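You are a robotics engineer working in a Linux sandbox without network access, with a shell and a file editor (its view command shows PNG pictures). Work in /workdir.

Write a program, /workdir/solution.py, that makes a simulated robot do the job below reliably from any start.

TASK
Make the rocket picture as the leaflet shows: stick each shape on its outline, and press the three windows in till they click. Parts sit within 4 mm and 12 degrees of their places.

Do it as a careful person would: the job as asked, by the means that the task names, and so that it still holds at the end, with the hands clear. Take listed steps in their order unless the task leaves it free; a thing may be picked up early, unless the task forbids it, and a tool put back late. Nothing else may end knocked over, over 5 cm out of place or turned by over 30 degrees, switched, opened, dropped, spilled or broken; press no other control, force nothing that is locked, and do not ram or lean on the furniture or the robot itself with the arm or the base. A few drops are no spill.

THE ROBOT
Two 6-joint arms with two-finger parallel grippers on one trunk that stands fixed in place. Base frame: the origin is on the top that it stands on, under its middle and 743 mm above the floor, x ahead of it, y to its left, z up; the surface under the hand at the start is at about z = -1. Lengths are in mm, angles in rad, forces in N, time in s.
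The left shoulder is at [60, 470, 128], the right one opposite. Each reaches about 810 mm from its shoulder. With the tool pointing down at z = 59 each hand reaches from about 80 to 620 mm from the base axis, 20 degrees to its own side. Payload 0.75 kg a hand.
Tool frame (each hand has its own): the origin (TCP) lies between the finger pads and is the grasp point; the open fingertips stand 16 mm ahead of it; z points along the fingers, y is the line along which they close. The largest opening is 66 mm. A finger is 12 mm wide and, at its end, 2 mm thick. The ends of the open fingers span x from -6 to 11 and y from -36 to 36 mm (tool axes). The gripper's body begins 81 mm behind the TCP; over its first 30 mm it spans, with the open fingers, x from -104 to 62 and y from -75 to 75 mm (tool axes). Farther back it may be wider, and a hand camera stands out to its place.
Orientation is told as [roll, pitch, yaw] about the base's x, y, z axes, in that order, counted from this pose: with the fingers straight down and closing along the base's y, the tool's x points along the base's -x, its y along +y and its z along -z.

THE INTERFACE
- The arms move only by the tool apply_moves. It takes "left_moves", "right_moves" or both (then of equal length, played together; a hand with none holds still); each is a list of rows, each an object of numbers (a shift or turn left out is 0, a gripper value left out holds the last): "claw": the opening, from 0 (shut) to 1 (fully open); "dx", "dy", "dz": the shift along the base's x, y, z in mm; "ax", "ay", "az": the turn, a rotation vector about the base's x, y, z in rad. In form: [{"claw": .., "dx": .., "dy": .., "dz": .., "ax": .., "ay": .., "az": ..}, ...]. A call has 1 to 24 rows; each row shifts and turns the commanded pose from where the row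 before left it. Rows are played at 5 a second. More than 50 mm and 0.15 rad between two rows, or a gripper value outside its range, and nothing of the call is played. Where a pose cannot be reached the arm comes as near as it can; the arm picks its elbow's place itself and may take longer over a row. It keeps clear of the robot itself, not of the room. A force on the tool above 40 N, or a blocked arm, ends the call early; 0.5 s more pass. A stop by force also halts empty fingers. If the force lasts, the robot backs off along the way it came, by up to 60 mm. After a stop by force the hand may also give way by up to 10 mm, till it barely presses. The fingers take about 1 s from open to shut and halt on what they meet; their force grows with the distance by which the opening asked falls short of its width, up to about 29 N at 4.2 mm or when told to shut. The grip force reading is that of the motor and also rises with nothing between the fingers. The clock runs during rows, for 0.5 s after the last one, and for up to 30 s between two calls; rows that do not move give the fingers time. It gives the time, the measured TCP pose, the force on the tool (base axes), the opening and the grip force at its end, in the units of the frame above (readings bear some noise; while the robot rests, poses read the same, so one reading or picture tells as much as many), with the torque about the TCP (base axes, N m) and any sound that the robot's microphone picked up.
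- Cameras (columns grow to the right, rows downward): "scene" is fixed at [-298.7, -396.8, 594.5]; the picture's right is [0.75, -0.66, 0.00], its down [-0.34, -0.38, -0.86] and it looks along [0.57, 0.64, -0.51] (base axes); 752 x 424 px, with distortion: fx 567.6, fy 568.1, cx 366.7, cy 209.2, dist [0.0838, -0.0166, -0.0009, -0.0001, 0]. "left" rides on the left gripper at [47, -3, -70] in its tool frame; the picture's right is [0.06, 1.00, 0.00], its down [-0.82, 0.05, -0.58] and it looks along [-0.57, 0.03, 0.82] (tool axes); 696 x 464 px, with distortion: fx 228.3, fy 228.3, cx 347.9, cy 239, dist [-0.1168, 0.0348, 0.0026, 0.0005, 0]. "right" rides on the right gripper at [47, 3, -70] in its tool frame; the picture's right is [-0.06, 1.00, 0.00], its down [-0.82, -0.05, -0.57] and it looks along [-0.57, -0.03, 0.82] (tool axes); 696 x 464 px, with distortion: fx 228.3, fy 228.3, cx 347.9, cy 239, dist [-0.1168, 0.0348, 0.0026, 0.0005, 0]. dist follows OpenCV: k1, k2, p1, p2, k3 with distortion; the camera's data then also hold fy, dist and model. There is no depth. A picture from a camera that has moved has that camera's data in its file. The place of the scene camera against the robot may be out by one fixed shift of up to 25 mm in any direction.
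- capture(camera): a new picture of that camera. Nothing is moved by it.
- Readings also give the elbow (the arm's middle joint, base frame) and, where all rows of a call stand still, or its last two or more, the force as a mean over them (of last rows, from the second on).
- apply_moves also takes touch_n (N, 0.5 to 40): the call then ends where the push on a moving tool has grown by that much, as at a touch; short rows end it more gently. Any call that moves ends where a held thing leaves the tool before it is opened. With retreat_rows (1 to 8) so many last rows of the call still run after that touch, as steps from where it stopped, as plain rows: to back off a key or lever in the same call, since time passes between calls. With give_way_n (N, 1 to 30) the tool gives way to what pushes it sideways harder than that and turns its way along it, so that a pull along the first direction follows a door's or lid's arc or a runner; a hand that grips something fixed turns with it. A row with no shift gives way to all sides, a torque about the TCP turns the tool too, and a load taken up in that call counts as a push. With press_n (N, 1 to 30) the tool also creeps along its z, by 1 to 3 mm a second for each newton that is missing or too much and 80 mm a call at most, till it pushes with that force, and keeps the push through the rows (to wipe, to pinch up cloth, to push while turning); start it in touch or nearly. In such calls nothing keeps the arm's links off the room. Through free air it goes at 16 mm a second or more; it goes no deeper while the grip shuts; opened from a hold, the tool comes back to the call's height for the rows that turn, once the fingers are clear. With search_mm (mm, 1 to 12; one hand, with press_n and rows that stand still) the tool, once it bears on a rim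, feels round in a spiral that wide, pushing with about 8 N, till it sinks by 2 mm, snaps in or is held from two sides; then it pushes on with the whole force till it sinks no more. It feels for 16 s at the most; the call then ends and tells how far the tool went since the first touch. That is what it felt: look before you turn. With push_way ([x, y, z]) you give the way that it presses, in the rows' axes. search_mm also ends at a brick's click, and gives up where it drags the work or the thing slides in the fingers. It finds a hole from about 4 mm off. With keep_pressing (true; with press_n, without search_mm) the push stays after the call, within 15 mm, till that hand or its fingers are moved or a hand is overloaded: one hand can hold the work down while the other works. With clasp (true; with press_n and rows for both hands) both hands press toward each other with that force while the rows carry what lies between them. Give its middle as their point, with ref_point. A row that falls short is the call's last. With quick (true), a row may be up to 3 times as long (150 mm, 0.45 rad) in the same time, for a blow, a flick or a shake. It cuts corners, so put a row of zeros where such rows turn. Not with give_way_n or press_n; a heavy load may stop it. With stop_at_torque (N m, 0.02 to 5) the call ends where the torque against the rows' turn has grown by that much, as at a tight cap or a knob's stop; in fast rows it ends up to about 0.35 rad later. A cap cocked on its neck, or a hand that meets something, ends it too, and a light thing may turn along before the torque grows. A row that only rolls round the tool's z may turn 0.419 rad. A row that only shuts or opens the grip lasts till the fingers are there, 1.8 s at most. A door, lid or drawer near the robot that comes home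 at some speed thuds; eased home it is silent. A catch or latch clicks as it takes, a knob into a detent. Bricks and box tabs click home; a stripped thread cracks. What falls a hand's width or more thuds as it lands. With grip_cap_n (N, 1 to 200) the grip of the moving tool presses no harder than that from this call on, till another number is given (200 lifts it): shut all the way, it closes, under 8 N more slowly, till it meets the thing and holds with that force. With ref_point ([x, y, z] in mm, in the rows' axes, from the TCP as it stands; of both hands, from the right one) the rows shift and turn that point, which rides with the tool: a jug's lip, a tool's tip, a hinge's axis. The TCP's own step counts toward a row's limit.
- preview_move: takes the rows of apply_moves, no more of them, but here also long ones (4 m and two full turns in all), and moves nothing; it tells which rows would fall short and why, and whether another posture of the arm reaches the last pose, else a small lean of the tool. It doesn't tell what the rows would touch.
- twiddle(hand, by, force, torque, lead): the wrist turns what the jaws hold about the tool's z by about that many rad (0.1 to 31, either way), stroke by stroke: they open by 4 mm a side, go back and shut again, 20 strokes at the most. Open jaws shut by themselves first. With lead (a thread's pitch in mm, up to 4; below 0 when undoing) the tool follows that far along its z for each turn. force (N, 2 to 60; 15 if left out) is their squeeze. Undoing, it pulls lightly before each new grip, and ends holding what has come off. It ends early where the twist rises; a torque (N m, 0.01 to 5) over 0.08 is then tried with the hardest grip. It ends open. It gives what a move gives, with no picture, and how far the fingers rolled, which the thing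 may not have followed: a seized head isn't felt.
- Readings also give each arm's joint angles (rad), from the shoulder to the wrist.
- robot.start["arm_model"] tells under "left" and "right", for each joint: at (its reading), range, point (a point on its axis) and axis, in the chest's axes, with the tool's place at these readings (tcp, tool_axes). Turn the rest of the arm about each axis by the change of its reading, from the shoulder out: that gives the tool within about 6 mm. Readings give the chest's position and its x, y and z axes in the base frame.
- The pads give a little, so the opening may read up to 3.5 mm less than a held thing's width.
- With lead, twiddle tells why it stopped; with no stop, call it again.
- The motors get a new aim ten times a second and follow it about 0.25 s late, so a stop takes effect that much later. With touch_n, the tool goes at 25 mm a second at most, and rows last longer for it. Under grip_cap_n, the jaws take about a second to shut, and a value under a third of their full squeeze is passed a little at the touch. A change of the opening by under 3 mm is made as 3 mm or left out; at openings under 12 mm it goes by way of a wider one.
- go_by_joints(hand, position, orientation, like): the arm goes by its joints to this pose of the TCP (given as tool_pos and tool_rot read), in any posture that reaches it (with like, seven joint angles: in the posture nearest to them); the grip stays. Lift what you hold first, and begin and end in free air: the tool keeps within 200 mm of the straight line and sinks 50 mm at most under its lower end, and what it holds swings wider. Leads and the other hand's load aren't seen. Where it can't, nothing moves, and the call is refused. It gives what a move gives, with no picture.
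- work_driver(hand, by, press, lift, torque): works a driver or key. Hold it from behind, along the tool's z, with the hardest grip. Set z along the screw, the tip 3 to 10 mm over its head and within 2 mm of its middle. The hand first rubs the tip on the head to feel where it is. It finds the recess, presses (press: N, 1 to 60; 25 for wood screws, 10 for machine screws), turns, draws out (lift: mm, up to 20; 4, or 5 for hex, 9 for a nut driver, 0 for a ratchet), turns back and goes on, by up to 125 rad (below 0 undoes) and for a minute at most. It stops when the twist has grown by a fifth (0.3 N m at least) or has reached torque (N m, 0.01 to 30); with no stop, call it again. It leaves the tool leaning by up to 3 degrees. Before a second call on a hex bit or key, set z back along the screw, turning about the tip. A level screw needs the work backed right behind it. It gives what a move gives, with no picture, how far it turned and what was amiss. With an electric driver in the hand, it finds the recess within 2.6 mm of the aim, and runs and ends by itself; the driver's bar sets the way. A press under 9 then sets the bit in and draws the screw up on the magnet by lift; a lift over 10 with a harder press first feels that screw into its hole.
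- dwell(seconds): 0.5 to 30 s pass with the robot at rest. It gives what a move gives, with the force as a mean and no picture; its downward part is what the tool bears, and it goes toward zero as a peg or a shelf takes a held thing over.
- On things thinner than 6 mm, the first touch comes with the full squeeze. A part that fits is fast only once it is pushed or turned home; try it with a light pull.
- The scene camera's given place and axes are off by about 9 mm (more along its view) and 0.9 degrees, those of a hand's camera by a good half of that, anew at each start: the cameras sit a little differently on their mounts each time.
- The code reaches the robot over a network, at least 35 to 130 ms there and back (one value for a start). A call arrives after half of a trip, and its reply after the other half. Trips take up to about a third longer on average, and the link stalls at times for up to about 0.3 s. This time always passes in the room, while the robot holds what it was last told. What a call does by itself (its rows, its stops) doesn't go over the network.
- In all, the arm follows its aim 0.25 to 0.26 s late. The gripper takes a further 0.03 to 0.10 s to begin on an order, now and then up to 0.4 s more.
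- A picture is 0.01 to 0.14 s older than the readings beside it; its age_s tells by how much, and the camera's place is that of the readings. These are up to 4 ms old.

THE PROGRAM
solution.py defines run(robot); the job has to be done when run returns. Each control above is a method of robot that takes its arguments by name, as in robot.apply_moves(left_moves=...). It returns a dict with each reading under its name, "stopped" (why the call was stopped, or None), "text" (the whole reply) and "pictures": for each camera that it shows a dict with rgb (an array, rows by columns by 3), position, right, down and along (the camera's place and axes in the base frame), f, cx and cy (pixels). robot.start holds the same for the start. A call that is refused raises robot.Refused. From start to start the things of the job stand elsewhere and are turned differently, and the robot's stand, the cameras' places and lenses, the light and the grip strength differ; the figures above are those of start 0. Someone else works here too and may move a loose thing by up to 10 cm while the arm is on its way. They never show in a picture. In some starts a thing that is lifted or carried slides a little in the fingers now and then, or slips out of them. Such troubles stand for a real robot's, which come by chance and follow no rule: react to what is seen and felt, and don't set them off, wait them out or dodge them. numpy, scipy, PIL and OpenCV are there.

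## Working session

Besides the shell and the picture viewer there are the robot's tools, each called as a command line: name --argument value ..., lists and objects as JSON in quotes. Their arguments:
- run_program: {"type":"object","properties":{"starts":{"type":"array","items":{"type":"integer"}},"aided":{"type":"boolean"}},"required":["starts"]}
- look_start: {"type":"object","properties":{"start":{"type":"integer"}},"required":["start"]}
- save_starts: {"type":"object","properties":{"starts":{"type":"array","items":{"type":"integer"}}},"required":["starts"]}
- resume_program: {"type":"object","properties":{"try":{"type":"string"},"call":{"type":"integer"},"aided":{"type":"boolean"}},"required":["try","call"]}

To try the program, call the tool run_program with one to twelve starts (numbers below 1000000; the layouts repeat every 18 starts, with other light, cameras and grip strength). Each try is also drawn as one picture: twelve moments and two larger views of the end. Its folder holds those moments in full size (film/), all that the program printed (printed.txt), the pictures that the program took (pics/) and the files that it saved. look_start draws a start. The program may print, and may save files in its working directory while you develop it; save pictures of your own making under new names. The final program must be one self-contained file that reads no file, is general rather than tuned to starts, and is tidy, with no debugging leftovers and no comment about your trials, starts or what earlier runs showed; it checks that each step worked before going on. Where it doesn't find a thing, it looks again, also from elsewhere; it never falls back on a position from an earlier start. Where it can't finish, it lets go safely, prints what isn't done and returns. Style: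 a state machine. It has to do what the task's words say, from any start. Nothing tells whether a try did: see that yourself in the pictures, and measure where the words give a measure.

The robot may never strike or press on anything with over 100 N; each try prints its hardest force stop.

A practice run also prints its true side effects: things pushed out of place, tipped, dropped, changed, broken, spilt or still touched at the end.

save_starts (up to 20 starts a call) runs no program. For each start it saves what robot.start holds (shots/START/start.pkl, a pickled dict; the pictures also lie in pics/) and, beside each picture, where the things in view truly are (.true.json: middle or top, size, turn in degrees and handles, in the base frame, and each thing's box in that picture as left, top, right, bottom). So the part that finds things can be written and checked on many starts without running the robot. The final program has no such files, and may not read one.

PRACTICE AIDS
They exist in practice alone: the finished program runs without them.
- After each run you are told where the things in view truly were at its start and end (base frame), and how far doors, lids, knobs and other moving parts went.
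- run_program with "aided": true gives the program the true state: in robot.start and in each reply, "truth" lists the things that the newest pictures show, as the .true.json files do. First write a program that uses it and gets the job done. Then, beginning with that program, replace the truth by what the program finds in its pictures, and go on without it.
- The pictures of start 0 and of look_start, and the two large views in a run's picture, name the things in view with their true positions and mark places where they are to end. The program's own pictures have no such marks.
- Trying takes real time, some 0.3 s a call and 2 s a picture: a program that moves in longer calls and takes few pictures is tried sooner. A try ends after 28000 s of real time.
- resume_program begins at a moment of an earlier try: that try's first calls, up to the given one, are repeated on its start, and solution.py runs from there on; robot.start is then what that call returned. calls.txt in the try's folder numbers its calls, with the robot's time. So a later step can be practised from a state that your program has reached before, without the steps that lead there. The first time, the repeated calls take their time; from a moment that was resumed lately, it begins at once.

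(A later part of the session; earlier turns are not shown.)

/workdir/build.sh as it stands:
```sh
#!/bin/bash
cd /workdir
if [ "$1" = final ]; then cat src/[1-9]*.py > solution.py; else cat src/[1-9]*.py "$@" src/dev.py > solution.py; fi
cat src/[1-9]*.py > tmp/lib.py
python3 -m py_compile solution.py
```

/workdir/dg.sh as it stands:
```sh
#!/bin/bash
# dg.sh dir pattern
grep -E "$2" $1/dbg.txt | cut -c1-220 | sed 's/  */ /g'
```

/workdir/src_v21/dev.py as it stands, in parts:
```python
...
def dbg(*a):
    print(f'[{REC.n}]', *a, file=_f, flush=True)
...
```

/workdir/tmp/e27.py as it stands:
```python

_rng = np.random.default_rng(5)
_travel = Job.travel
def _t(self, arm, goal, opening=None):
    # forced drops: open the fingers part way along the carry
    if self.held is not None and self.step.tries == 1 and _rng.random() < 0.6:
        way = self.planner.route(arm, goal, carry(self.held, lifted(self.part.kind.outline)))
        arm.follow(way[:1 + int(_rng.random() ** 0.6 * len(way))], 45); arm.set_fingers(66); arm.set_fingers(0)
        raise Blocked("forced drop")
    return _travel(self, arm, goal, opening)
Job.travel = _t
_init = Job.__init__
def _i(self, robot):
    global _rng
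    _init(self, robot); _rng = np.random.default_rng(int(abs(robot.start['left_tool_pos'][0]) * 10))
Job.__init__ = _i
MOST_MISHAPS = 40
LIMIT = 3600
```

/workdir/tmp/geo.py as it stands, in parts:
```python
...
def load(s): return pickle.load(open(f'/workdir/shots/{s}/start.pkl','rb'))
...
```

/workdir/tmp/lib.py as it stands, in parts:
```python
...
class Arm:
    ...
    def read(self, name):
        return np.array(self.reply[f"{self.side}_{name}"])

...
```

```bash
cd /workdir && for r in 0 1 2 3; do echo == $r; ./dg.sh runs/033_start$r 'seen flame|!!|TICK|plans|grip|LAY|SEARCH|FIND|held' | sed -E 's/seen flame( [A-Z]+)? \[.*\]/s\1/; s/held \[.*\]/held/; s/ flame$//; s/^\[[0-9]+\] (s|held|grip)/\1/' | tr '\n' ';' | sed 's/TICK_OFF;/TICK\n/g'; done
```

```text
== 0
[32] plans [(1.0, True), (0.6, True), (0.2, True), (7.0, True)];s 0.62;s 0.85;s 0.88;grip 12.0 21.5 0.0;[45] !! stopped forced drop;[47] FIND_BOARD;s 0.94;[52] plans [(1.2, True), (0.6, True), (0.4, True), (6.0, True)];s 0.84;s 0.94;grip 12.0 21.6 0.0;held 29 0.85 12.0;[61] STICK;[71] TICK
[72] plans [(1.1, True), (0.4, True), (6.1, True)];s 0.84;[76] FIND_BOARD;s 0.85;[81] plans [(1.1, True), (0.7, True), (6.1, True)];s 0.9;s 0.83;grip 12.0 21.7 0.0;held 41 1.0 12.0;[91] STICK;[102] TICK
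[103] plans [(1.0, True), (5.9, True)];s 0.85;s 0.86;grip 12.0 21.7 0.0;[118] !! stopped forced drop;[120] FIND_BOARD;s 0.76;s 0.92;[125] plans [(0.3, True), (6.8, True)];s 0.85;s 0.49;s 0.9;grip 12.0 21.2 0.0;held 33 0.97 12.0;[134] STICK;[145] TICK
[146] plans [(7.0, True)];s 0.85;s 0.99;grip 12.0 21.9 0.4;[157] !! stopped forced drop;[159] FIND_BOARD;s SIDE 0.74;[164] plans [(8.1, False)];s SIDE 0.66;s SIDE 0.8;grip 51.2 19.5 0.4;held 38 0.78 51.2;[173] LAY_DOWN;s 0.83;[183] plans [(0.2, True)];s 0.83;s 0.89;grip 12.0 20.3 0.0;held 32 0.94 12.0;[192] STICK;[207] TICK
== 1
[32] plans [(0.3, True), (0.5, True), (0.6, True), (3.1, True)];s 0.79;s 0.93;grip 12.0 19.9 0.0;[45] !! stopped forced drop;[47] FIND_BOARD;s BACK 0.75;[53] plans [(0.5, True), (0.9, True), (3.1, True)];s 0.82;s 0.89;grip 12.0 21.4 0.0;held 30 0.81 12.0;[65] STICK;[76] plans [(0.4, True)];s 0.62;s 0.93;grip 12.0 20.0 0.0;held 38 0.97 12.0;[87] STICK;[97] TICK
[98] plans [(0.8, True), (3.0, True)];s 0.71;s 0.89;grip 12.0 21.5 0.0;[110] !! stopped forced drop;[112] FIND_BOARD;s BACK 0.69;s BACK 0.84;[120] plans [(3.0, True)];s 0.75;s 0.94;grip 12.0 19.9 0.2;held 42 0.98 12.0;[132] STICK;[144] TICK
[145] plans [(8.8, False), (11.8, False)];s BACK 0.72;s BACK 0.74;grip 51.0 19.7 0.4;held 49 1.0 51.0;[157] LAY_DOWN;s SIDE 0.79;[167] plans [(9.3, False), (8.7, False)];s BACK 0.64;s BACK 0.78;grip 51.2 19.1 0.4;held 47 0.98 51.2;[179] LAY_DOWN;s SIDE 0.8;[189] plans [(9.3, False), (17.3, False)];s SIDE 0.78;s SIDE 0.73;grip 51.0 19.6 0.4;held 48 1.0 51.0;[201] LAY_DOWN;s 0.96;[211] plans [(0.7, True)];s 0.85;s 0.89;grip 12.0 22.1 0.0;held 41 1.0 12.0;[221] STICK;[230] TICK
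[231] plans [(20.7, False)];s SIDE 0.72;s SIDE 0.87;[240] plans [(18.4, False)];s SIDE 0.72;s SIDE 0.82;grip 51.0 19.6 0.0;held 48 1.0 51.0;[251] LAY_DOWN;s SIDE 0.79;[261] plans [(9.5, False)];s SIDE 0.78;s SIDE 0.74;grip 51.2 19.8 0.4;held 50 1.0 51.2;[271] LAY_DOWN;s 0.98;[281] plans [(0.3, True)];s 0.92;s 0.91;grip 12.0 21.5 0.0;held 41 1.0 12.0;[290] STICK;[299] TICK
== 2
[32] plans [(0.1, True), (5.1, True), (0.4, True), (1.7, True)];s 0.87;s 0.87;grip 12.1 18.0 0.0;[44] !! stopped forced drop;[46] FIND_BOARD;s 0.8;s 0.9;[53] plans [(2.7, True), (5.4, True), (0.7, True), (1.6, True)];s 0.89;s 0.85;grip 12.1 17.6 0.0;held 41 1.0 12.1;[63] STICK;[74] TICK
[75] plans [(2.8, True), (5.1, True), (1.5, True)];s 0.95;s 0.61;s 0.96;s 0.9;grip 12.1 20.6 0.2;[91] !! stopped forced drop;[93] FIND_BOARD;s 0.86;s 0.93;[100] plans [(2.5, True), (5.1, True), (0.2, True)];s 0.89;s 0.89;s 0.9;s 0.81;grip 12.1 18.3 0.0;held 32 0.82 12.1;[110] STICK;[121] TICK
[122] plans [(2.4, True), (5.0, True)];s 0.76;s 0.96;grip 12.1 17.4 0.2;[135] !! stopped forced drop;[137] FIND_BOARD;s BACK 0.83;[143] plans [(5.0, True)];s 0.88;s 0.86;grip 12.1 17.6 0.0;held 34 0.81 12.1;[152] STICK;[163] TICK
[164] plans [(17.4, False)];s BACK 0.69;s BACK 0.9;grip 51.0 20.6 0.0;held 44 0.92 51.0;[177] LAY_DOWN;s BACK 0.78;[186] plans [(8.5, False)];s BACK 0.8;s BACK 0.8;grip 51.0 19.9 0.4;held 49 1.0 51.0;[200] LAY_DOWN;s SIDE 0.81;[211] plans [(16.9, False)];s SIDE 0.71;s SIDE 0.86;grip 51.2 18.3 0.0;held 47 0.98 51.2;[221] LAY_DOWN;s SIDE 0.83;[230] plans [(8.7, False)];s SIDE 0.81;s SIDE 0.82;grip 51.2 19.1 0.4;held 48 0.98 51.2;[242] LAY_DOWN;s 0.95;[253] plans [(0.4, True)];s 0.91;s 0.95;grip 12.1 18.3 0.0;held 35 0.92 12.1;[262] STICK;[271] TICK
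== 3
[32] plans [(0.6, True), (2.4, True), (16.6, True), (1.2, True)];s 0.75;s 0.9;grip 12.2 19.2 0.0;[44] !! stopped forced drop;[46] FIND_BOARD;s 0.89;[53] plans [(1.7, True), (2.4, True), (16.6, True), (1.5, True)];s 0.76;s 0.92;grip 12.2 18.8 0.0;held 31 0.84 12.2;[65] STICK;[74] TICK
[75] plans [(1.7, True), (2.3, True), (16.8, True)];s 0.8;s 0.9;grip 12.2 18.7 0.2;[87] !! stopped forced drop;[89] FIND_BOARD;s SIDE 0.74;[95] plans [(2.3, True), (16.8, True)];s 0.88;s 0.89;grip 12.2 17.8 0.2;held 42 1.0 12.2;[106] STICK;[116] TICK
[117] plans [(22.6, True)];s 0.86;s 0.87;grip 12.2 18.4 0.4;[129] !! stopped forced drop;[131] FIND_BOARD;s SIDE 0.79;s 0.87;[137] plans [(1.8, True)];s 0.77;s 0.88;s 0.63;grip 12.2 18.6 0.2;held 36 0.95 12.2;[147] STICK;[157] TICK
[158] plans [(0.5, True)];s SIDE 0.61;[161] plans [(8.1, False)];s SIDE 0.73;s SIDE 0.75;grip 51.1 19.0 0.4;held 34 0.69 51.1;[174] LAY_DOWN;s BACK 0.79;[183] plans [(8.1, False)];s BACK 0.61;s BACK 0.75;grip 51.1 19.0 0.4;held 48 1.0 51.1;[194] LAY_DOWN;s SIDE 0.8;[204] plans [(8.3, False)];s SIDE 0.76;s SIDE 0.74;grip 51.1 18.5 0.4;held 50 1.0 51.1;[217] LAY_DOWN;s 0.87;[228] plans [(0.8, True)];s 0.83;s 0.85;grip 12.2 19.0 0.0;held 31 0.84 12.2;[238] STICK;[249] TICK
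```

```bash
cd /workdir && ./build.sh tmp/e27.py
```

```text
(no output)
```

run_program --starts '[46,1001,1003,1012,1014,1016]' --aided true

```text
start 46: the program ran to its end; ended at 1518 s after 766 calls; force stops 0; side effects: none; picture: runs/034_start46/film.png
truly, at the start (base frame, mm): picture board middle [222.0, 104.0, -6.0], turned 87.0 degrees; rocket body middle [258.0, 414.0, -5.0], turned -100.0 degrees; nose cone middle [406.0, 6.0, -3.0], turned -71.0 degrees; flame shape middle [370.0, 346.0, -3.0], turned 114.0 degrees; flame shape middle [464.0, 296.0, -3.0], turned -41.0 degrees; flame shape middle [216.0, -53.0, -3.0], turned -46.0 degrees; flame shape middle [446.0, -110.0, -3.0], turned 55.0 degrees; star shape middle [311.0, -70.0, -3.0], turned 122.0 degrees; star shape middle [234.0, 271.0, -3.0], turned -21.0 degrees; star shape middle [81.0, -78.0, -5.0], turned -116.0 degrees; star shape middle [393.0, 279.0, -3.0], turned 155.0 degrees; window disc middle [368.0, -163.0, -2.0], turned 148.0 degrees; window disc middle [412.0, -175.0, -2.0], turned 176.0 degrees; window disc middle [405.0, 151.0, -2.0], turned -87.0 degrees; letter tile middle [223.0, -365.0, 17.0], turned -91.0 degrees; letter tile middle [308.0, -366.0, 17.0], turned -91.0 degrees
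truly, at the end (base frame, mm): picture board middle [218.0, 105.0, -6.0], turned 86.0 degrees; rocket body middle [211.0, 105.0, 1.0], turned -94.0 degrees; nose cone middle [406.0, 6.0, -3.0], turned -71.0 degrees; flame shape middle [302.0, 86.0, 1.0], turned 77.0 degrees; flame shape middle [305.0, 113.0, 1.0], turned 95.0 degrees; flame shape middle [297.0, 60.0, 1.0], turned 59.0 degrees; flame shape middle [302.0, 139.0, 1.0], turned 113.0 degrees; star shape middle [311.0, -70.0, -3.0], turned 122.0 degrees; star shape middle [234.0, 271.0, -3.0], turned -21.0 degrees; star shape middle [81.0, -78.0, -5.0], turned -116.0 degrees; star shape middle [393.0, 279.0, -3.0], turned 155.0 degrees; window disc middle [211.0, 105.0, 8.0], turned 21.0 degrees; window disc middle [249.0, 102.0, 8.0], turned -156.0 degrees; window disc middle [304.0, 103.0, 11.0], turned -96.0 degrees; letter tile middle [307.0, -428.0, 17.0], turned -91.0 degrees; letter tile middle [306.0, -490.0, 17.0], turned -91.0 degrees
Stopped in CARRY: forced drop
Stopped in CARRY: forced drop
Stopped in CARRY: forced drop
Stopped in CARRY: forced drop
Not done: window, nose, pink star, green star, blue star, gold star
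JUDGE 7/13 r1.1/0 n286.9/37!! f0.6/0 f1.6/0 f0.9/0 f0.9/0 s153.1/36!! s97.1/35!! s126.5/14!! s182.1/3!! w1.1/14 w1.4/14 w56.1/17!!

start 1001: the program ran to its end; ended at 2352 s after 1000 calls; force stops 0; side effects: none; picture: runs/034_start1001/film.png
truly, at the start (base frame, mm): picture board middle [329.0, 39.0, -2.0], turned -91.0 degrees; rocket body middle [344.0, 272.0, 1.0], turned -178.0 degrees; nose cone middle [368.0, -196.0, 1.0], turned -169.0 degrees; flame shape middle [237.0, 306.0, 1.0], turned -54.0 degrees; flame shape middle [447.0, 267.0, 1.0], turned -22.0 degrees; flame shape middle [115.0, -97.0, -1.0], turned -12.0 degrees; flame shape middle [141.0, 28.0, -1.0], turned -36.0 degrees; star shape middle [417.0, -110.0, 1.0], turned 118.0 degrees; star shape middle [25.0, 116.0, -1.0], turned 147.0 degrees; star shape middle [135.0, -172.0, -1.0], turned -124.0 degrees; star shape middle [276.0, 208.0, 1.0], turned -73.0 degrees; window disc middle [117.0, -31.0, 1.0], turned 131.0 degrees; window disc middle [122.0, 107.0, 1.0], turned 106.0 degrees; window disc middle [270.0, -104.0, 2.0], turned -119.0 degrees; leaflet middle [597.0, -2.0, 127.0], turned -91.0 degrees; letter tile middle [311.0, -364.0, 21.0], turned -91.0 degrees
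truly, at the end (base frame, mm): picture board middle [321.0, 41.0, -2.0], turned -92.0 degrees; rocket body middle [328.0, 40.0, 5.0], turned -92.0 degrees; nose cone middle [402.0, 31.0, 5.0], turned 148.0 degrees; flame shape middle [236.0, 3.0, 5.0], turned -65.0 degrees; flame shape middle [239.0, 84.0, 5.0], turned -119.0 degrees; flame shape middle [237.0, 30.0, 5.0], turned -83.0 degrees; flame shape middle [237.0, 57.0, 5.0], turned -101.0 degrees; star shape middle [422.0, 108.0, 5.0], turned -20.0 degrees; star shape middle [382.0, -32.0, 5.0], turned 124.0 degrees; star shape middle [334.0, 109.0, 5.0], turned 124.0 degrees; star shape middle [294.0, -28.0, 5.0], turned -20.0 degrees; window disc middle [328.0, 40.0, 13.0], turned 127.0 degrees; window disc middle [290.0, 42.0, 13.0], turned 104.0 degrees; window disc middle [366.0, 39.0, 13.0], turned -124.0 degrees; letter tile middle [309.0, -426.0, 21.0], turned -91.0 degrees; letter tile middle [308.0, -488.0, 21.0], turned -91.0 degrees
Stopped in CARRY: forced drop
Stopped in CARRY: forced drop
Stopped in CARRY: forced drop
Stopped in CARRY: forced drop
Stopped in CARRY: forced drop
Stopped in CARRY: forced drop
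Stopped in CARRY: forced drop
Stopped in CARRY: forced drop
JUDGE 13/13 r1.2/0 n0.6/0 f1.6/0 f1.3/0 f1.2/0 f0.5/0 s0.8/0 s2.0/0 s0.5/0 s2.0/0 w1.2/15 w1.0/15 w1.0/15

start 1003: the program ran to its end; ended at 2246 s after 1073 calls; force stops 0; side effects: none; picture: runs/034_start1003/film.png
truly, at the start (base frame, mm): picture board middle [349.0, 56.0, -5.0], turned -89.0 degrees; rocket body middle [348.0, 249.0, -2.0], turned 26.0 degrees; nose cone middle [172.0, -147.0, -3.0], turned -81.0 degrees; flame shape middle [140.0, 186.0, -3.0], turned 44.0 degrees; flame shape middle [461.0, 268.0, -2.0], turned 145.0 degrees; flame shape middle [305.0, -307.0, -3.0], turned -11.0 degrees; flame shape middle [97.0, -31.0, -3.0], turned 82.0 degrees; star shape middle [411.0, -149.0, -2.0], turned 105.0 degrees; star shape middle [327.0, 371.0, -3.0], turned 146.0 degrees; star shape middle [263.0, -147.0, -2.0], turned 132.0 degrees; star shape middle [436.0, 348.0, -2.0], turned -91.0 degrees; window disc middle [175.0, 77.0, -2.0], turned 109.0 degrees; window disc middle [356.0, -154.0, 0.0], turned -155.0 degrees; window disc middle [431.0, -300.0, -2.0], turned -104.0 degrees; leaflet middle [611.0, 63.0, 124.0], turned -89.0 degrees; letter tile middle [337.0, -367.0, 19.0], turned -90.0 degrees
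truly, at the end (base frame, mm): picture board middle [348.0, 55.0, -5.0], turned -89.0 degrees; rocket body middle [356.0, 55.0, 2.0], turned 90.0 degrees; nose cone middle [172.0, -147.0, -3.0], turned -81.0 degrees; flame shape middle [264.0, 67.0, 2.0], turned -98.0 degrees; flame shape middle [264.0, 95.0, 2.0], turned -116.0 degrees; flame shape middle [264.0, 36.0, 2.0], turned -80.0 degrees; flame shape middle [265.0, 12.0, 2.0], turned -63.0 degrees; star shape middle [411.0, -149.0, -2.0], turned 105.0 degrees; star shape middle [327.0, 371.0, -3.0], turned 146.0 degrees; star shape middle [263.0, -147.0, -2.0], turned 132.0 degrees; star shape middle [436.0, 348.0, -2.0], turned -91.0 degrees; window disc middle [265.0, 55.0, 11.0], turned 130.0 degrees; window disc middle [318.0, 55.0, 10.0], turned 82.0 degrees; window disc middle [356.0, 55.0, 10.0], turned -64.0 degrees; letter tile middle [337.0, -429.0, 19.0], turned -90.0 degrees; letter tile middle [337.0, -367.0, 19.0], turned -90.0 degrees
Stopped in CARRY: forced drop
Stopped in CARRY: forced drop
Stopped in CARRY: forced drop
Stopped in CARRY: forced drop
Not done: window, nose, pink star, green star, blue star, gold star
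JUDGE 7/13 r0.1/1 n338.1/8!! f0.9/0 f1.6/0 f4.0/0 f2.0/1 s136.7/22!! s249.2/19!! s143.9/5!! s223.6/2!! w53.0/16!! w0.5/15 w0.1/15

start 1012: the program ran to its end; ended at 1240 s after 556 calls; force stops 0; side effects: none; picture: runs/034_start1012/film.png
truly, at the start (base frame, mm): picture board middle [279.0, 55.0, -2.0], turned -83.0 degrees; rocket body middle [331.0, 262.0, 1.0], turned 10.0 degrees; nose cone middle [376.0, -240.0, 1.0], turned 6.0 degrees; flame shape middle [86.0, 296.0, 0.0], turned 121.0 degrees; flame shape middle [206.0, 384.0, -1.0], turned 68.0 degrees; flame shape middle [40.0, 82.0, -1.0], turned -154.0 degrees; flame shape middle [420.0, -137.0, 1.0], turned -3.0 degrees; star shape middle [366.0, -134.0, 1.0], turned -77.0 degrees; star shape middle [325.0, 380.0, 0.0], turned 176.0 degrees; star shape middle [262.0, -202.0, 1.0], turned 97.0 degrees; star shape middle [236.0, 265.0, 1.0], turned -46.0 degrees; window disc middle [392.0, -84.0, 2.0], turned -173.0 degrees; window disc middle [186.0, -99.0, 2.0], turned 39.0 degrees; window disc middle [295.0, -85.0, 2.0], turned -100.0 degrees; leaflet middle [548.0, 88.0, 127.0], turned -83.0 degrees; letter tile middle [319.0, -346.0, 21.0], turned -83.0 degrees
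truly, at the end (base frame, mm): picture board middle [278.0, 57.0, -2.0], turned -83.0 degrees; rocket body middle [331.0, 262.0, 1.0], turned 10.0 degrees; nose cone middle [376.0, -240.0, 1.0], turned 6.0 degrees; flame shape middle [195.0, 33.0, 5.0], turned -74.0 degrees; flame shape middle [191.0, 88.0, 5.0], turned -110.0 degrees; flame shape middle [191.0, 61.0, 5.0], turned -92.0 degrees; star shape middle [366.0, -134.0, 1.0], turned -77.0 degrees; star shape middle [325.0, 380.0, 0.0], turned 176.0 degrees; star shape middle [262.0, -202.0, 1.0], turned 97.0 degrees; star shape middle [236.0, 265.0, 1.0], turned -46.0 degrees; window disc middle [392.0, -84.0, 2.0], turned -173.0 degrees; window disc middle [186.0, -99.0, 2.0], turned 39.0 degrees; window disc middle [295.0, -85.0, 2.0], turned -100.0 degrees; letter tile middle [327.0, -408.0, 21.0], turned -83.0 degrees; letter tile middle [334.0, -470.0, 21.0], turned -83.0 degrees; letter tile middle [415.0, -428.0, 21.0], turned -83.0 degrees
Stopped in CARRY: forced drop
Stopped in CARRY: forced drop
Stopped in CARRY: forced drop
Stopped in CARRY: forced drop
Not done: flame, body, window, window, window, nose, pink star, green star, blue star, gold star
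JUDGE 3/13 r208.9/87!! n315.4/31!! f0.6/0 f1.1/0 f1.6/0 s132.5/6!! s248.9/29!! s186.4/36!! s143.6/35!! w161.8/4!! w164.6/4!! w143.3/4!!

start 1014: the program ran to its end; ended at 797 s after 338 calls; force stops 0; side effects: none; picture: runs/034_start1014/film.png
truly, at the start (base frame, mm): picture board middle [346.0, 97.0, 1.0], turned -97.0 degrees; rocket body middle [436.0, 366.0, 4.0], turned 34.0 degrees; nose cone middle [257.0, -225.0, 3.0], turned -44.0 degrees; flame shape middle [126.0, 152.0, 2.0], turned 139.0 degrees; flame shape middle [69.0, 185.0, 2.0], turned -157.0 degrees; flame shape middle [388.0, -62.0, 4.0], turned -177.0 degrees; flame shape middle [375.0, -248.0, 2.0], turned 110.0 degrees; star shape middle [118.0, -78.0, 2.0], turned -135.0 degrees; star shape middle [279.0, 358.0, 4.0], turned 99.0 degrees; star shape middle [128.0, 51.0, 2.0], turned -44.0 degrees; star shape middle [82.0, 265.0, 2.0], turned -147.0 degrees; window disc middle [333.0, 212.0, 5.0], turned 74.0 degrees; window disc middle [361.0, 262.0, 5.0], turned 57.0 degrees; window disc middle [338.0, -115.0, 5.0], turned 126.0 degrees; letter tile middle [287.0, -302.0, 24.0], turned -97.0 degrees; letter tile middle [203.0, -291.0, 24.0], turned -97.0 degrees
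truly, at the end (base frame, mm): picture board middle [261.0, -37.0, 8.0], turned -177.0 degrees; rocket body middle [254.0, -43.0, 15.0], turned 0.0 degrees; nose cone middle [257.0, -225.0, 3.0], turned -44.0 degrees; flame shape middle [243.0, 48.0, 13.0], turned -168.0 degrees; flame shape middle [269.0, 50.0, 14.0], turned 174.0 degrees; flame shape middle [296.0, 47.0, 16.0], turned 157.0 degrees; flame shape middle [218.0, 43.0, 11.0], turned -150.0 degrees; star shape middle [118.0, -78.0, 2.0], turned -135.0 degrees; star shape middle [279.0, 358.0, 4.0], turned 99.0 degrees; star shape middle [128.0, 50.0, 2.0], turned -44.0 degrees; star shape middle [83.0, 264.0, 2.0], turned -148.0 degrees; window disc middle [333.0, 213.0, 5.0], turned 74.0 degrees; window disc middle [361.0, 262.0, 5.0], turned 57.0 degrees; letter tile middle [360.0, -404.0, 24.0], turned -97.0 degrees; letter tile middle [272.0, -425.0, 24.0], turned -97.0 degrees; letter tile middle [280.0, -363.0, 24.0], turned -97.0 degrees
Stopped in CARRY: forced drop
Stopped in CARRY: forced drop
Stopped in LAY_DOWN: the hand is held up
Not done: body, window, window, window, nose, pink star, green star, blue star, gold star
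JUDGE 1/13 r7.7/3!! n109.1/13!! f1.1/0!! f2.1/0 f1.0/1!! f1.5/0!! s85.2/30!! s385.9/12!! s90.9/11!! s302.1/29!! w232.0/-3!! w287.6/-3!! w81.2/-3!!

start 1016: the program ran to its end; ended at 1937 s after 950 calls; force stops 0; side effects: none; picture: runs/034_start1016/film.png
truly, at the start (base frame, mm): picture board middle [301.0, 129.0, -3.0], turned -86.0 degrees; rocket body middle [257.0, 271.0, 0.0], turned -84.0 degrees; nose cone middle [366.0, -73.0, 0.0], turned -91.0 degrees; flame shape middle [303.0, 371.0, 0.0], turned -114.0 degrees; flame shape middle [228.0, 473.0, -2.0], turned 174.0 degrees; flame shape middle [49.0, 156.0, -2.0], turned -84.0 degrees; flame shape middle [263.0, -92.0, 0.0], turned 55.0 degrees; star shape middle [270.0, -226.0, -2.0], turned 101.0 degrees; star shape middle [190.0, 354.0, 0.0], turned 92.0 degrees; star shape middle [143.0, -68.0, -2.0], turned -139.0 degrees; star shape middle [369.0, 301.0, 0.0], turned -68.0 degrees; window disc middle [234.0, -147.0, 1.0], turned 175.0 degrees; window disc middle [360.0, -141.0, 1.0], turned -60.0 degrees; window disc middle [123.0, 273.0, 0.0], turned -109.0 degrees; letter tile middle [321.0, -274.0, 20.0], turned -86.0 degrees; letter tile middle [236.0, -280.0, 20.0], turned -86.0 degrees
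truly, at the end (base frame, mm): picture board middle [297.0, 126.0, -3.0], turned -85.0 degrees; rocket body middle [304.0, 127.0, 4.0], turned -85.0 degrees; nose cone middle [366.0, -73.0, 0.0], turned -91.0 degrees; flame shape middle [213.0, 135.0, 4.0], turned -94.0 degrees; flame shape middle [218.0, 81.0, 4.0], turned -59.0 degrees; flame shape middle [213.0, 106.0, 4.0], turned -76.0 degrees; flame shape middle [212.0, 160.0, 4.0], turned -112.0 degrees; star shape middle [270.0, -226.0, -2.0], turned 101.0 degrees; star shape middle [190.0, 354.0, 0.0], turned 92.0 degrees; star shape middle [143.0, -68.0, -2.0], turned -139.0 degrees; star shape middle [369.0, 301.0, 0.0], turned -68.0 degrees; window disc middle [266.0, 124.0, 11.0], turned -30.0 degrees; window disc middle [304.0, 127.0, 11.0], turned 155.0 degrees; window disc middle [241.0, 147.0, 15.0], turned -101.0 degrees; letter tile middle [331.0, -398.0, 20.0], turned -86.0 degrees; letter tile middle [246.0, -404.0, 20.0], turned -86.0 degrees
Stopped in CARRY: forced drop
Stopped in CARRY: forced drop
Stopped in CARRY: forced drop
Stopped in CARRY: forced drop
Not done: window, nose, pink star, green star, blue star, gold star
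JUDGE 7/13 r1.0/0 n207.7/6!! f3.3/0 f2.4/1 f1.2/0 f1.1/0 s279.9/30!! s192.5/33!! s182.9/18!! s100.3/17!! w1.3/14 w1.0/14 w35.2/18!!
```

```bash
cd /workdir && ./dg.sh runs/034_start1014 . | awk '/CHOOSE body/{f=1} f' | grep -v -E 'travel|line|lower' | cut -c1-110 | head -120
```

```text
[195] CHOOSE body
[196] plans [(0.7, True)]
[196] INSPECT body
[198] seen window [-0.49 -1.27 1.71 0.23 -0.08 0. ] 0.75
[198] seen body [ 1.31 -2.47 -1.25 0.25 -0.23 0.29] 0.7
[200] seen body [-1.42 2.02 3.05 1.29 -0.31 -0.08] 0.96
[200] seen window [ 1.77 2.82 -1.9 0.05 0.01 -0. ] 0.79
[200] crossing [-0.28 0.04 0.53] 0.06 2.3
[200] PICK body
[201] descend [ 0.31 -0.44 0.12]
[202] grip 53.1 19.6 0.0
[203] CARRY body
[205] held [-0.08 -0.14 -0.28 -0.26 -0.2 -0.29] 136 0.98 53.1
[205] board [-1.16 0.68 1.38 0.01 0. -0.11] 9 0.06
[205] board [-4.73 1.07 -0.52 0.01 0. -1.11] 12 0.08
[205] PUT_BACK body
[207] LAY_DOWN body
[208] descend [-2.39 4.35 -7.09]
[208] !! stopped the hand is held up
[208] RECOVER body
[210] PUT_BACK body
[211] LAY_DOWN body
[212] descend [-1.27 1.79 -5.51]
[213] descend [ 0. 0.63 -4.57]
[214] descend [ 0.58 -0.6 -4.4 ]
[219] FIND_BOARD body
[222] board [-0.7 -2.21 0.03 0. 0. 0.02] 8 0.02
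[222] board [ -9.39 -12.62 0.35 -0.01 -0. 0.37] 34 0.07
[222] board [ 61.88 166.72 -0.19 -0.02 0.01 -88.48] 22 0.09
[222] board [ 69.97 154.69 0.42 0.01 -0.02 -88.45] 36 0.13
[224] board [-1.66 -1.25 -0.19 0. 0. 0.01] 9 0.02
[224] board [-10.03 -12.79 0.17 -0. 0. 0.25] 37 0.08
[224] board [ 90.1 151.7 1.06 -0. -0.06 -78.72] 75 0.26
[224] board [104.56 148.87 0.06 0.01 0. -77.38] 81 0.3
[224] LOOK_ROUND body
[227] seen gold star [ 3.8 -0.25 1.39 0.02 -0.05 0.31] 0.63
[227] seen green star [-7.68 -0.27 -3.55 0.09 -0.07 -1.32] 0.55
[231] seen gold star [-0.34 0.04 0.02 0.02 0.02 -0.18] 0.62
[231] seen body [ 0.06 -0.39 9.76 -0.78 8.44 -177.77] 0.96
[231] seen green star [0.09 0.77 0.11 0.01 0. 0.93] 0.52
[231] CHOOSE body
[232] plans [(0.9, True)]
[232] INSPECT body
[235] seen body [ -1.29 -16.27 0.11 -0.02 -0.27 -0.03] 0.44
[235] CHOOSE body
[236] plans [(1.7, True)]
[236] INSPECT body
[238] seen body [0.14 4.18 4.81 1.18 0.2 0.07] 0.49
[240] seen body [ 1.48 11.25 5.46 -1. -0.59 -0.06] 0.84
[240] CHOOSE body
[241] plans [(1.8, True)]
[241] INSPECT body
[244] seen body [-1.96 0.76 -2.69 0.71 -0.51 -0.13] 0.66
[246] seen body [ 1.72 -0.73 2.36 -0.51 -0.24 0.21] 0.96
[246] crossing [-0.31 -0.61 0.96] 0.52 11.0
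[246] PICK body
[247] descend [-0.52 -0.94 0.19]
[248] grip 53.1 20.6 0.2
[249] CARRY body
[252] held [ 0.2 0.56 -0.61 -0.07 -0.91 -0.18] 140 1.0 53.1
[252] board [ 0. -0. 0. 0. 0. -0.] 0 0.0
[252] board [-5.79 18.59 0.61 0.02 0. 0.04] 29 0.16
[252] PUT_BACK body
[254] LAY_DOWN body
[255] descend [0.89 0.95 0.17]
[260] FIND_BOARD body
[262] board [ 0. -0. 0. 0. 0. -0.] 0 0.0
[262] board [-12.3 -12.66 0.12 -0. 0.01 0.29] 34 0.07
[262] board [ 65.85 167.5 -0.06 -0. 0. -88.69] 27 0.12
[262] board [ 75.96 156.11 0.57 0. -0.02 -88.48] 42 0.15
[264] board [-1.75 -2.5 0.09 -0. -0. -0.08] 10 0.02
[264] board [-12.61 -12.54 0.09 -0. 0. 0.28] 34 0.07
[264] board [ 92.71 153.18 1.06 -0.01 -0.06 -78.89] 83 0.3
[264] board [103.09 155.34 1.37 -0.02 -0.07 -78.99] 97 0.37
[264] LOOK_ROUND body
[267] seen body [ 0.05 0.22 11.33 -0.88 -8.79 0.16] 0.92
[267] seen gold star [ 0.61 -0.12 0.11 -0. 0.05 0.17] 0.64
[267] seen green star [ 0.16 -1.07 -0.11 0.07 -0.03 -0.22] 0.54
[267] CHOOSE body
[268] plans [(1.8, True)]
[268] INSPECT body
[272] seen gold star [-0.42 -1.89 -0.99 0.02 -0.25 -0.05] 0.64
[272] seen green star [-0.42 -2.22 0.03 -0.03 -0.07 -0.05] 0.53
[272] seen body [ 0.86 6.29 -0.4 6.3 -3.74 0.14] 0.57
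[274] seen gold star [ 0.23 0.42 -0.28 0.08 -0.29 0.19] 0.65
[274] FIND_BOARD body
[276] board [-0.04 -2.91 0.2 -0.01 -0. -0.26] 6 0.01
[276] board [-12.14 -12.73 0.2 -0.01 0. 0.33] 32 0.07
[276] board [ 65.09 170.24 0.47 0.03 -0.02 -88.57] 21 0.09
[276] board [ 75.87 155.26 0.11 0.01 -0.01 -87.84] 41 0.15
[278] board [-0.9 -2.26 0.01 0. 0. -0.2 ] 9 0.02
[278] board [-12.38 -12.54 0.13 -0.01 -0. 0.34] 35 0.07
[278] board [ 90.67 153.76 0.77 -0.01 -0.05 -78.67] 75 0.27
[278] board [102.08 150.45 0.13 0.01 0. -77.39] 79 0.33
[278] LOOK_ROUND body
[281] seen gold star [-0.09 0.81 0.59 0.03 -0.01 -0.46] 0.65
[284] seen gold star [-0.58 0.63 0.17 0.01 0.04 -0.05] 0.65
[284] seen green star [ 0.2 2.94 -0.33 0.01 -0.01 0.77] 0.48
[284] seen body [ -0.8 -6.42 8.55 -0.16 -13.29 -0.12] 0.87
[284] CHOOSE body
[285] plans [(2.3, True)]
[285] INSPECT body
[288] seen body [ -2.49 -18.17 0.61 -0.17 -0.26 -0.15] 0.46
[288] CHOOSE body
[289] plans [(4.7, True)]
[289] INSPECT body
[292] FIND_BOARD body
[294] board [-2.23 -2.58 0.01 -0. 0. -0.51] 8 0.02
[294] board [-10.61 -12.87 -0.12 0. 0.01 0.3 ] 37 0.08
[294] board [ 61.02 170.73 -0.26 0.01 0.01 -88.34] 28 0.12
[294] board [ 73.52 155.38 0.06 0. -0.01 -87.78] 40 0.13
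[296] board [-1.8 -1.92 -0. 0. 0. -0.52] 9 0.02
[296] board [-12.34 -12.54 0.14 -0. 0. 0.27] 37 0.07
[296] board [ 90.94 151.38 1.04 -0.01 -0.06 -78.78] 80 0.27
[296] board [102.03 146.56 -0.07 0.01 0.02 -77.01] 85 0.3
[296] LOOK_ROUND body
[298] seen gold star [ 0.74 -0.72 0.6 0.02 -0.19 0.29] 0.64
[298] seen green star [-0.09 -2.33 0.75 -0.15 0. -0.62] 0.57
[298] seen body [ 1.51 18.03 9.76 -0.9 -1.81 0.21] 0.89
[298] CHOOSE body
```

```bash
cd /workdir && ./dg.sh runs/034_start1014 '!!|TICK|placed|seen body|grip' | head -24 | cut -c1-110;  cat > tmp/q55.py <<'E'
import pickle,sys
log=pickle.load(open(sys.argv[1]+'/log.pkl','rb'));last={}
for l in log:
    for t in l['r'].get('truth',[]):
        if t['name'][:2] in sys.argv[2].split(','):
            k=(t['name'][:4],tuple(round(c/4) for c in t['centre']),round(t['tilt']/3))
            if k not in last: last[k]=1;print(l['n'],t['name'][:6],t['centre'],t['yaw'],t['tilt'])
E
python tmp/q55.py runs/034_start1014 pi,ro | head -20
```

```text
[39] grip 12.2 18.9 0.0
[43] !! stopped forced drop
[57] grip 12.2 19.9 0.0
[60] STICK flame
[73] placed [ 0.32 -1.14 -0.01] 0.6 53 1.0 0.0 flame
[73] TICK_OFF flame
[80] grip 11.9 19.2 0.0
[84] STICK flame
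[93] placed [0.34 2.81 0.02] 2.1 52 0.98 0.0 flame
[108] grip 12.2 19.2 0.2
[111] STICK flame
[123] placed [-0.22 -1.31 0.01] 0.5 52 0.98 0.0 flame
[123] TICK_OFF flame
[131] grip 11.9 19.9 0.4
[136] STICK flame
[147] placed [-0.57 0.51 0.01] 0.2 53 1.0 0.0 flame
[147] TICK_OFF flame
[159] grip 11.9 20.3 0.0
[164] STICK flame
[174] placed [-1.67 0.66 0.01] 0.0 53 0.91 0.0 flame
[174] TICK_OFF flame
[181] seen body [ 0.18 -0.05 -0.07 -0.07 -0.03 -0.06] 0.71
[183] seen body [-0.07 0.07 0.99 0.2 -0.06 -0.01] 0.95
[185] grip 53.1 20.3 0.0
0 pictur [346.0, 97.0, 1.0] -97.0 0
0 rocket [436.0, 366.0, 4.0] 34.0 0
186 rocket [438.0, 367.0, 41.0] 34.0 0
187 rocket [352.0, 99.0, 37.0] 83.0 1
188 rocket [352.0, 99.0, 8.0] 83.0 0
203 pictur [347.0, 97.0, 37.0] -97.0 0
203 rocket [352.0, 98.0, 44.0] 82.0 0
204 pictur [347.0, 96.0, 26.0] -97.0 0
204 rocket [353.0, 98.0, 33.0] 82.0 0
206 pictur [143.0, 122.0, 34.0] -177.0 3
206 rocket [145.0, 117.0, 42.0] 3.0 3
207 pictur [145.0, 122.0, 8.0] -176.0 3
207 rocket [140.0, 118.0, 41.0] 1.0 3
208 rocket [139.0, 115.0, 15.0] 0.0 3
209 pictur [145.0, 123.0, 26.0] -177.0 3
209 rocket [139.0, 118.0, 34.0] 0.0 3
211 pictur [260.0, -36.0, 34.0] -177.0 4
211 rocket [254.0, -41.0, 42.0] 0.0 4
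212 pictur [262.0, -40.0, 9.0] -177.0 4
212 rocket [256.0, -44.0, 17.0] 0.0 4
```

View /workdir/runs/034_start1014/film.png

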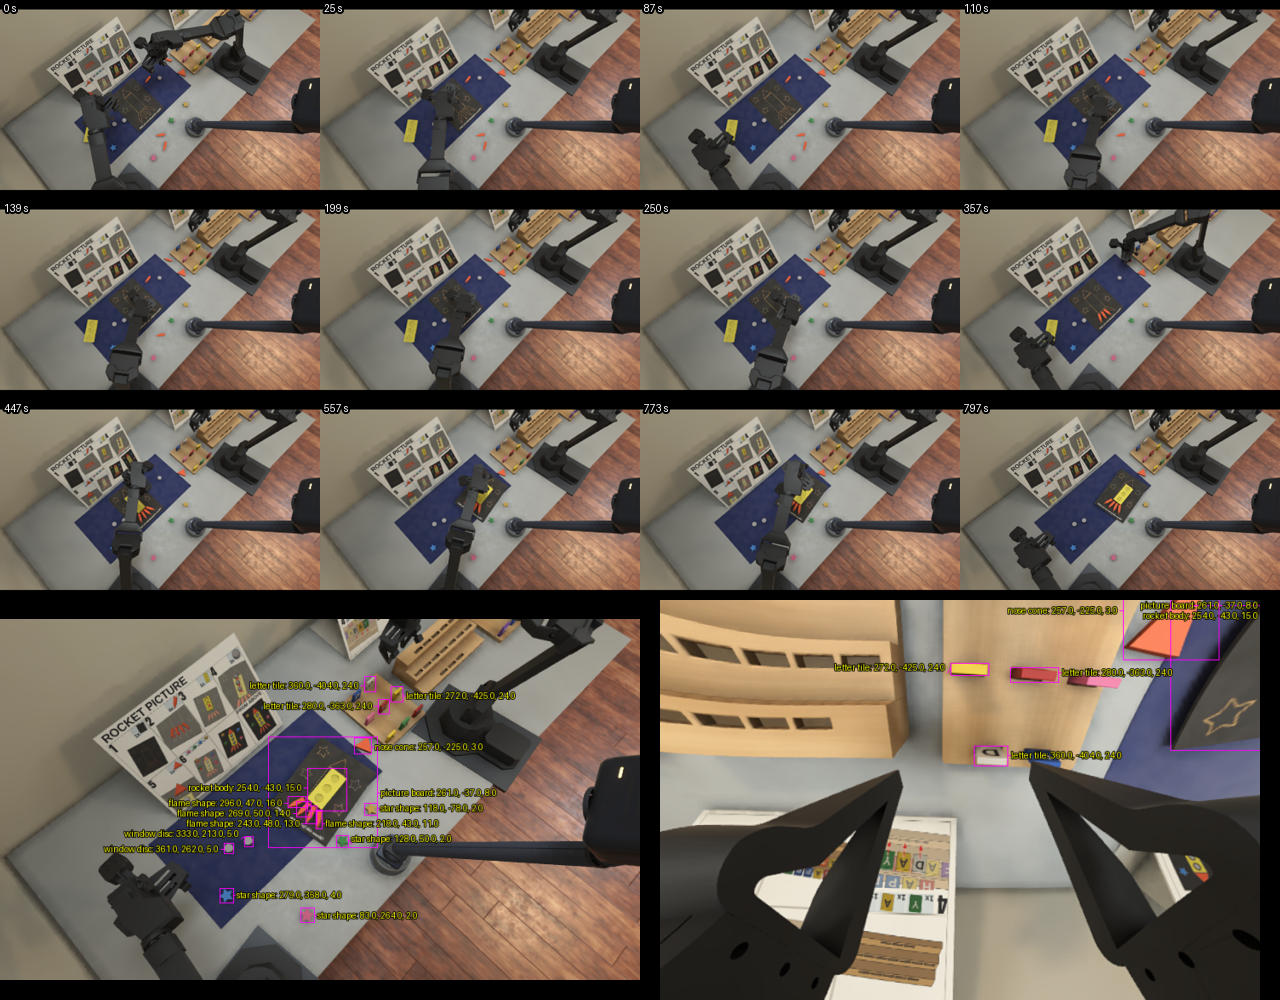

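```bash
cd /workdir && cat > tmp/q56.py <<'E'
import glob,pickle,re,sys,numpy as np
for d in sorted(sum((glob.glob(f'/workdir/runs/{a}*') for a in sys.argv[1:]),[])):
    try: L=open(d+'/dbg.txt').read().split('\n');log={l['n']:l for l in pickle.load(open(d+'/log.pkl','rb'))}
    except: continue
    o=[]
    for i,l in enumerate(L):
        if '  grip' in l:
            n=int(re.match(r'\[(\d+)',l).group(1));kind=L[i+1].split()[-1]
            B=lambda n:[t for t in log[n]['r'].get('truth',[]) if t['name'][:2]=='pi']
            if n+2 not in log or not(B(n) and B(n+1) and B(n+2)): continue
            s='left' if 'left_moves' in log[n]['kw'] else 'right';p=np.array(log[n]['r'][s+'_tool_pos']);b=B(n)[0];a=np.radians(b['yaw']);r=np.array([[np.cos(a),np.sin(a)],[-np.sin(a),np.cos(a)]])@(p-b['centre'])[:2]
            if abs(r[0])<100 and abs(r[1])<135: o.append(f"{n}{kind[:4]}{np.subtract(B(n+1)[0]['centre'],b['centre']).astype(int).tolist()}t{B(n+1)[0]['tilt']}".replace(' ',''))
    if o: print(d.split('/')[-1],*o)
E
timeout 500 python tmp/q56.py 02 03; python tmp/q55.py runs/034_start1012 fl | tail -8; ./dg.sh runs/034_start1012 '!!|seen flame|plans' | tail -22 | cut -c1-90
```

```text
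022_start34 86flam[-1,0,0]t0
023_start26 107flam[-1,1,0]t0 177body[0,0,37]t0 196body[0,1,36]t0 215body[0,0,36]t0 234body[0,0,-1]t0 394nose[0,0,0]t0
023_start31 111flam[0,0,0]t0 181body[0,2,35]t0 202body[0,0,0]t0 366nose[0,0,0]t0
023_start32 106flam[0,0,0]t0 171body[-1,1,0]t0 344nose[0,0,0]t0 464star[0,0,0]t0
023_start33 121flam[0,0,0]t0 187body[0,0,0]t0
023_start34 104flam[0,0,0]t0 172body[0,0,0]t0 342nose[-1,0,0]t0 455star[0,0,0]t0 480flam[0,0,0]t0 502flam[0,0,0]t0
023_start35 59flam[0,1,0]t0 141flam[0,0,0]t0 208body[0,0,0]t0 366nose[0,1,0]t0
028_start20 110flam[0,0,0]t0 173body[-1,1,0]t0 317nose[0,0,0]t0 365nose[0,0,0]t0 479star[0,0,0]t0
028_start31 157body[0,1,0]t0 433nose[-1,1,0]t0 459nose[0,0,0]t0 518star[-1,0,0]t0
028_start33 111flam[0,0,0]t0 173body[-1,1,35]t0 193body[0,0,0]t0 343nose[0,0,0]t0 454star[0,0,0]t0
028_start35 109flam[0,0,0]t0 190body[0,1,0]t0 360nose[0,1,0]t0 431star[0,1,0]t0 508flam[0,0,0]t0
029_start37 335star[0,0,0]t0
029_start40 285nose[0,0,0]t0
029_start41 397star[-1,0,0]t0
029_start42 60flam[0,1,0]t0 106flam[0,1,0]t0 334nose[0,0,0]t0 361nose[0,0,0]t0 403star[-1,1,0]t0
029_start43 308nose[0,0,0]t0 379star[-2,1,0]t0
030_start40 333star[-1,1,0]t0 395star[0,0,0]t0
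030_start43 65flam[0,0,0]t0 134flam[0,0,0]t0 201body[0,0,0]t0 414star[0,1,0]t0 435star[0,0,0]t0
030_start44 101flam[-2,2,37]t0 124flam[0,0,0]t0 345nose[-1,0,0]t0
030_start45 56flam[0,1,0]t0 333nose[-1,1,0]t0 352nose[0,0,0]t0
030_start47 143body[0,0,0]t0 288nose[5,1,0]t0 316one'[4,0,0]t0 336nose[2,2,23]t10 358nose[-1,1,0]t0
032_start1007 260wind[0,0,0]t0 427star[0,1,0]t0 470star[0,0,0]t0 532star[0,0,0]t0
032_start1008 77flam[0,0,0]t0 175body[0,0,0]t0 212wind[0,0,0]t0 378nose[-1,1,0]t0 401nose[5,0,23]t10 424nose[-1,1,0]t0 448nose[-1,1,0]t0 473nose[0,0,0]t0 552star[0,0,0]t0 589star[-1,1,0]t0
032_start46 56flam[-1,0,0]t0 141flam[0,0,0]t0
033_start1 84flam[0,0,0]t0
034_start1001 87flam[0,0,0]t0 112flam[0,0,0]t0 146flam[0,0,0]t0 196flam[0,0,0]t0 424body[0,0,0]t0 535wind[0,0,0]t0 621nose[0,1,0]t0 645nose[0,0,0]t0 688star[0,-1,0]t0 799star[0,0,0]t0 840star[-1,-1,0]t0
034_start1003 105flam[0,1,0]t0 241body[0,0,0]t0
034_start1012 60flam[0,0,0]t0 102flam[0,0,0]t0
034_start1014 57flam[0,0,0]t0 108flam[0,0,0]t0 202body[1,0,36]t0 248body[-1,1,0]t3
034_start1016 142flam[0,0,0]t0 223body[0,0,0]t0
034_start46 57flam[0,0,0]t0
159 flame  [190.0, 86.0, 11.0] -110.0 0
160 flame  [192.0, 85.0, 12.0] -110.0 1
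161 flame  [191.0, 87.0, 6.0] -110.0 0
162 flame  [191.0, 88.0, 5.0] -110.0 0
179 flame  [110.0, 147.0, 1.0] 8.0 97
180 flame  [109.0, 149.0, 39.0] 8.0 97
181 flame  [214.0, -4.0, 71.0] 5.0 138
182 flame  [194.0, -2.0, 6.0] 156.0 90
[146] seen flame [ 1.33 -2.36 -0.96 -0.03 -0.01 0.14] 0.89
[146] seen flame SIDE [ -1.66 -5.76 -0.05 -13.66 0.65 -0.62] 0.71
[147] plans [(8.2, True)]
[151] seen flame [-0.83 -0.45 -2.11 -0.2 -0.08 -0.01] 0.68
[151] seen flame SIDE [ 0.28 -2.63 -7.34 -6.92 2.93 -1.6 ] 0.85
[153] seen flame [ 0.24 0.11 0.03 -0.06 0.02 0.03] 0.85
[170] plans [(8.6, False)]
[174] seen flame SIDE [-2.25 3.24 -0.01 -5.48 8.77 3.7 ] 0.76
[176] seen flame SIDE [ 1.95 0.18 1.04 -0.09 -0.07 -2.94] 0.72
[183] !! stopped forced drop
[191] seen flame SIDE [-0.14 24.54 -0.4 0.51 -0.04 -3.74] 0.88
[192] plans []
[224] plans []
[257] plans []
[290] plans []
[323] plans []
[356] plans []
[389] plans []
[422] plans []
[455] plans []
[488] plans []
[521] plans []
```

```bash
cd /workdir && grep -n "grip_width\|grip_points\|\.grip\b\|holds(\|LENGTHWISE" src/[1-9]*.py | cut -c1-170
```

```text
src/2_kit.py:11:    grip_points: tuple = ((0, 0, 3),)
src/2_kit.py:12:    grip_width: float = 0.0
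src/2_kit.py:50:    return Kind(f"{colour} star", ring([19, 9.6], 10, STAR_SKEW), 5, hues, grip_points=((2.5, -12.8, 3),), grip_width=22)
src/2_kit.py:54:             grip_points=((0, 2, 3), (0, 10, 4)), grip_width=13)
src/2_kit.py:55:BODY = Kind("body", rectangle(54, 120), 2, (47, 75), grip_points=((0, 0, 3), (0, 20, 3), (0, -20, 3)), grip_width=54)
src/2_kit.py:56:WINDOW = Kind("window", ring([12], 24), 12, height=13, grip_points=((0, 0, 6),), grip_width=24, bevel=0.12)
src/2_kit.py:57:NOSE = Kind("nose", ring([31], 3), 3, RED_HUES, grip_points=((0, -13.5, 4),), grip_width=53.7)
src/2_kit.py:63:LENGTHWISE = turn(z=-np.pi / 2)
src/2_kit.py:64:FLAME_ON_BACK = replace(FLAME, outline=FLAME.outline @ LENGTHWISE[:2, :2], grip_points=((0, 0, 3),), grip_width=52)
src/2_kit.py:65:FLAME_ON_SIDE = replace(FLAME_ON_BACK, outline=rectangle(52, FLAME.height), height=FLAME.grip_width)
src/3_vision.py:438:    on_side = fit_guess(picture, FLAME_ON_SIDE, guess @ LENGTHWISE) if flat.share < 0.85 else flat
src/3_vision.py:442:        return FLAME_ON_BACK, replace(flat, pose=flat.pose @ LENGTHWISE)
src/4_arm.py:191:    def holds(self, kind):
src/4_arm.py:192:        return abs(self.read("opening") - kind.grip_width + 1) < 5 and self.read("finger_force") > 4
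src/6_plan.py:21:    for rank, point in enumerate(kind.grip_points):
src/6_plan.py:33:        yield shift(z=abs(angle) * kind.grip_width / 2) @ turn(y=angle), 20 * abs(angle)
src/6_plan.py:53:        return self.source @ self.lean @ self.grip
src/6_plan.py:56:        return self.goal @ self.grip
src/6_plan.py:99:        fingers = carry(tool, np.vstack([finger_points(part.kind.grip_width + gap) for gap in (0, 2 * margin)]))
src/6_plan.py:125:            cost, twin = self.best_twin(pick.arm, part, goal, pick.grip, RELEASE_MARGIN)
src/6_plan.py:161:        tipped = shift(z=np.hypot(FLAME.grip_width, FLAME.height) / 2) @ ROLL @ shift(z=-part.kind.height / 2)
src/7_job.py:93:            if self.held is None or arm.holds(self.part.kind):
src/7_job.py:254:        opening = kind.grip_width + 2 * PICK_MARGIN
src/7_job.py:257:        dbg("  grip", arm.read("opening"), arm.read("finger_force"), round(slant(self.plan.grip @ DOWN), 1))
src/7_job.py:258:        if arm.holds(kind):
src/7_job.py:260:            self.held[1, 3] = inv(self.plan.grip)[1, 3]
src/7_job.py:330:        if not self.arm.holds(self.part.kind):
src/7_job.py:351:        arm.set_fingers(self.part.kind.grip_width + 2 * RELEASE_MARGIN)
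```

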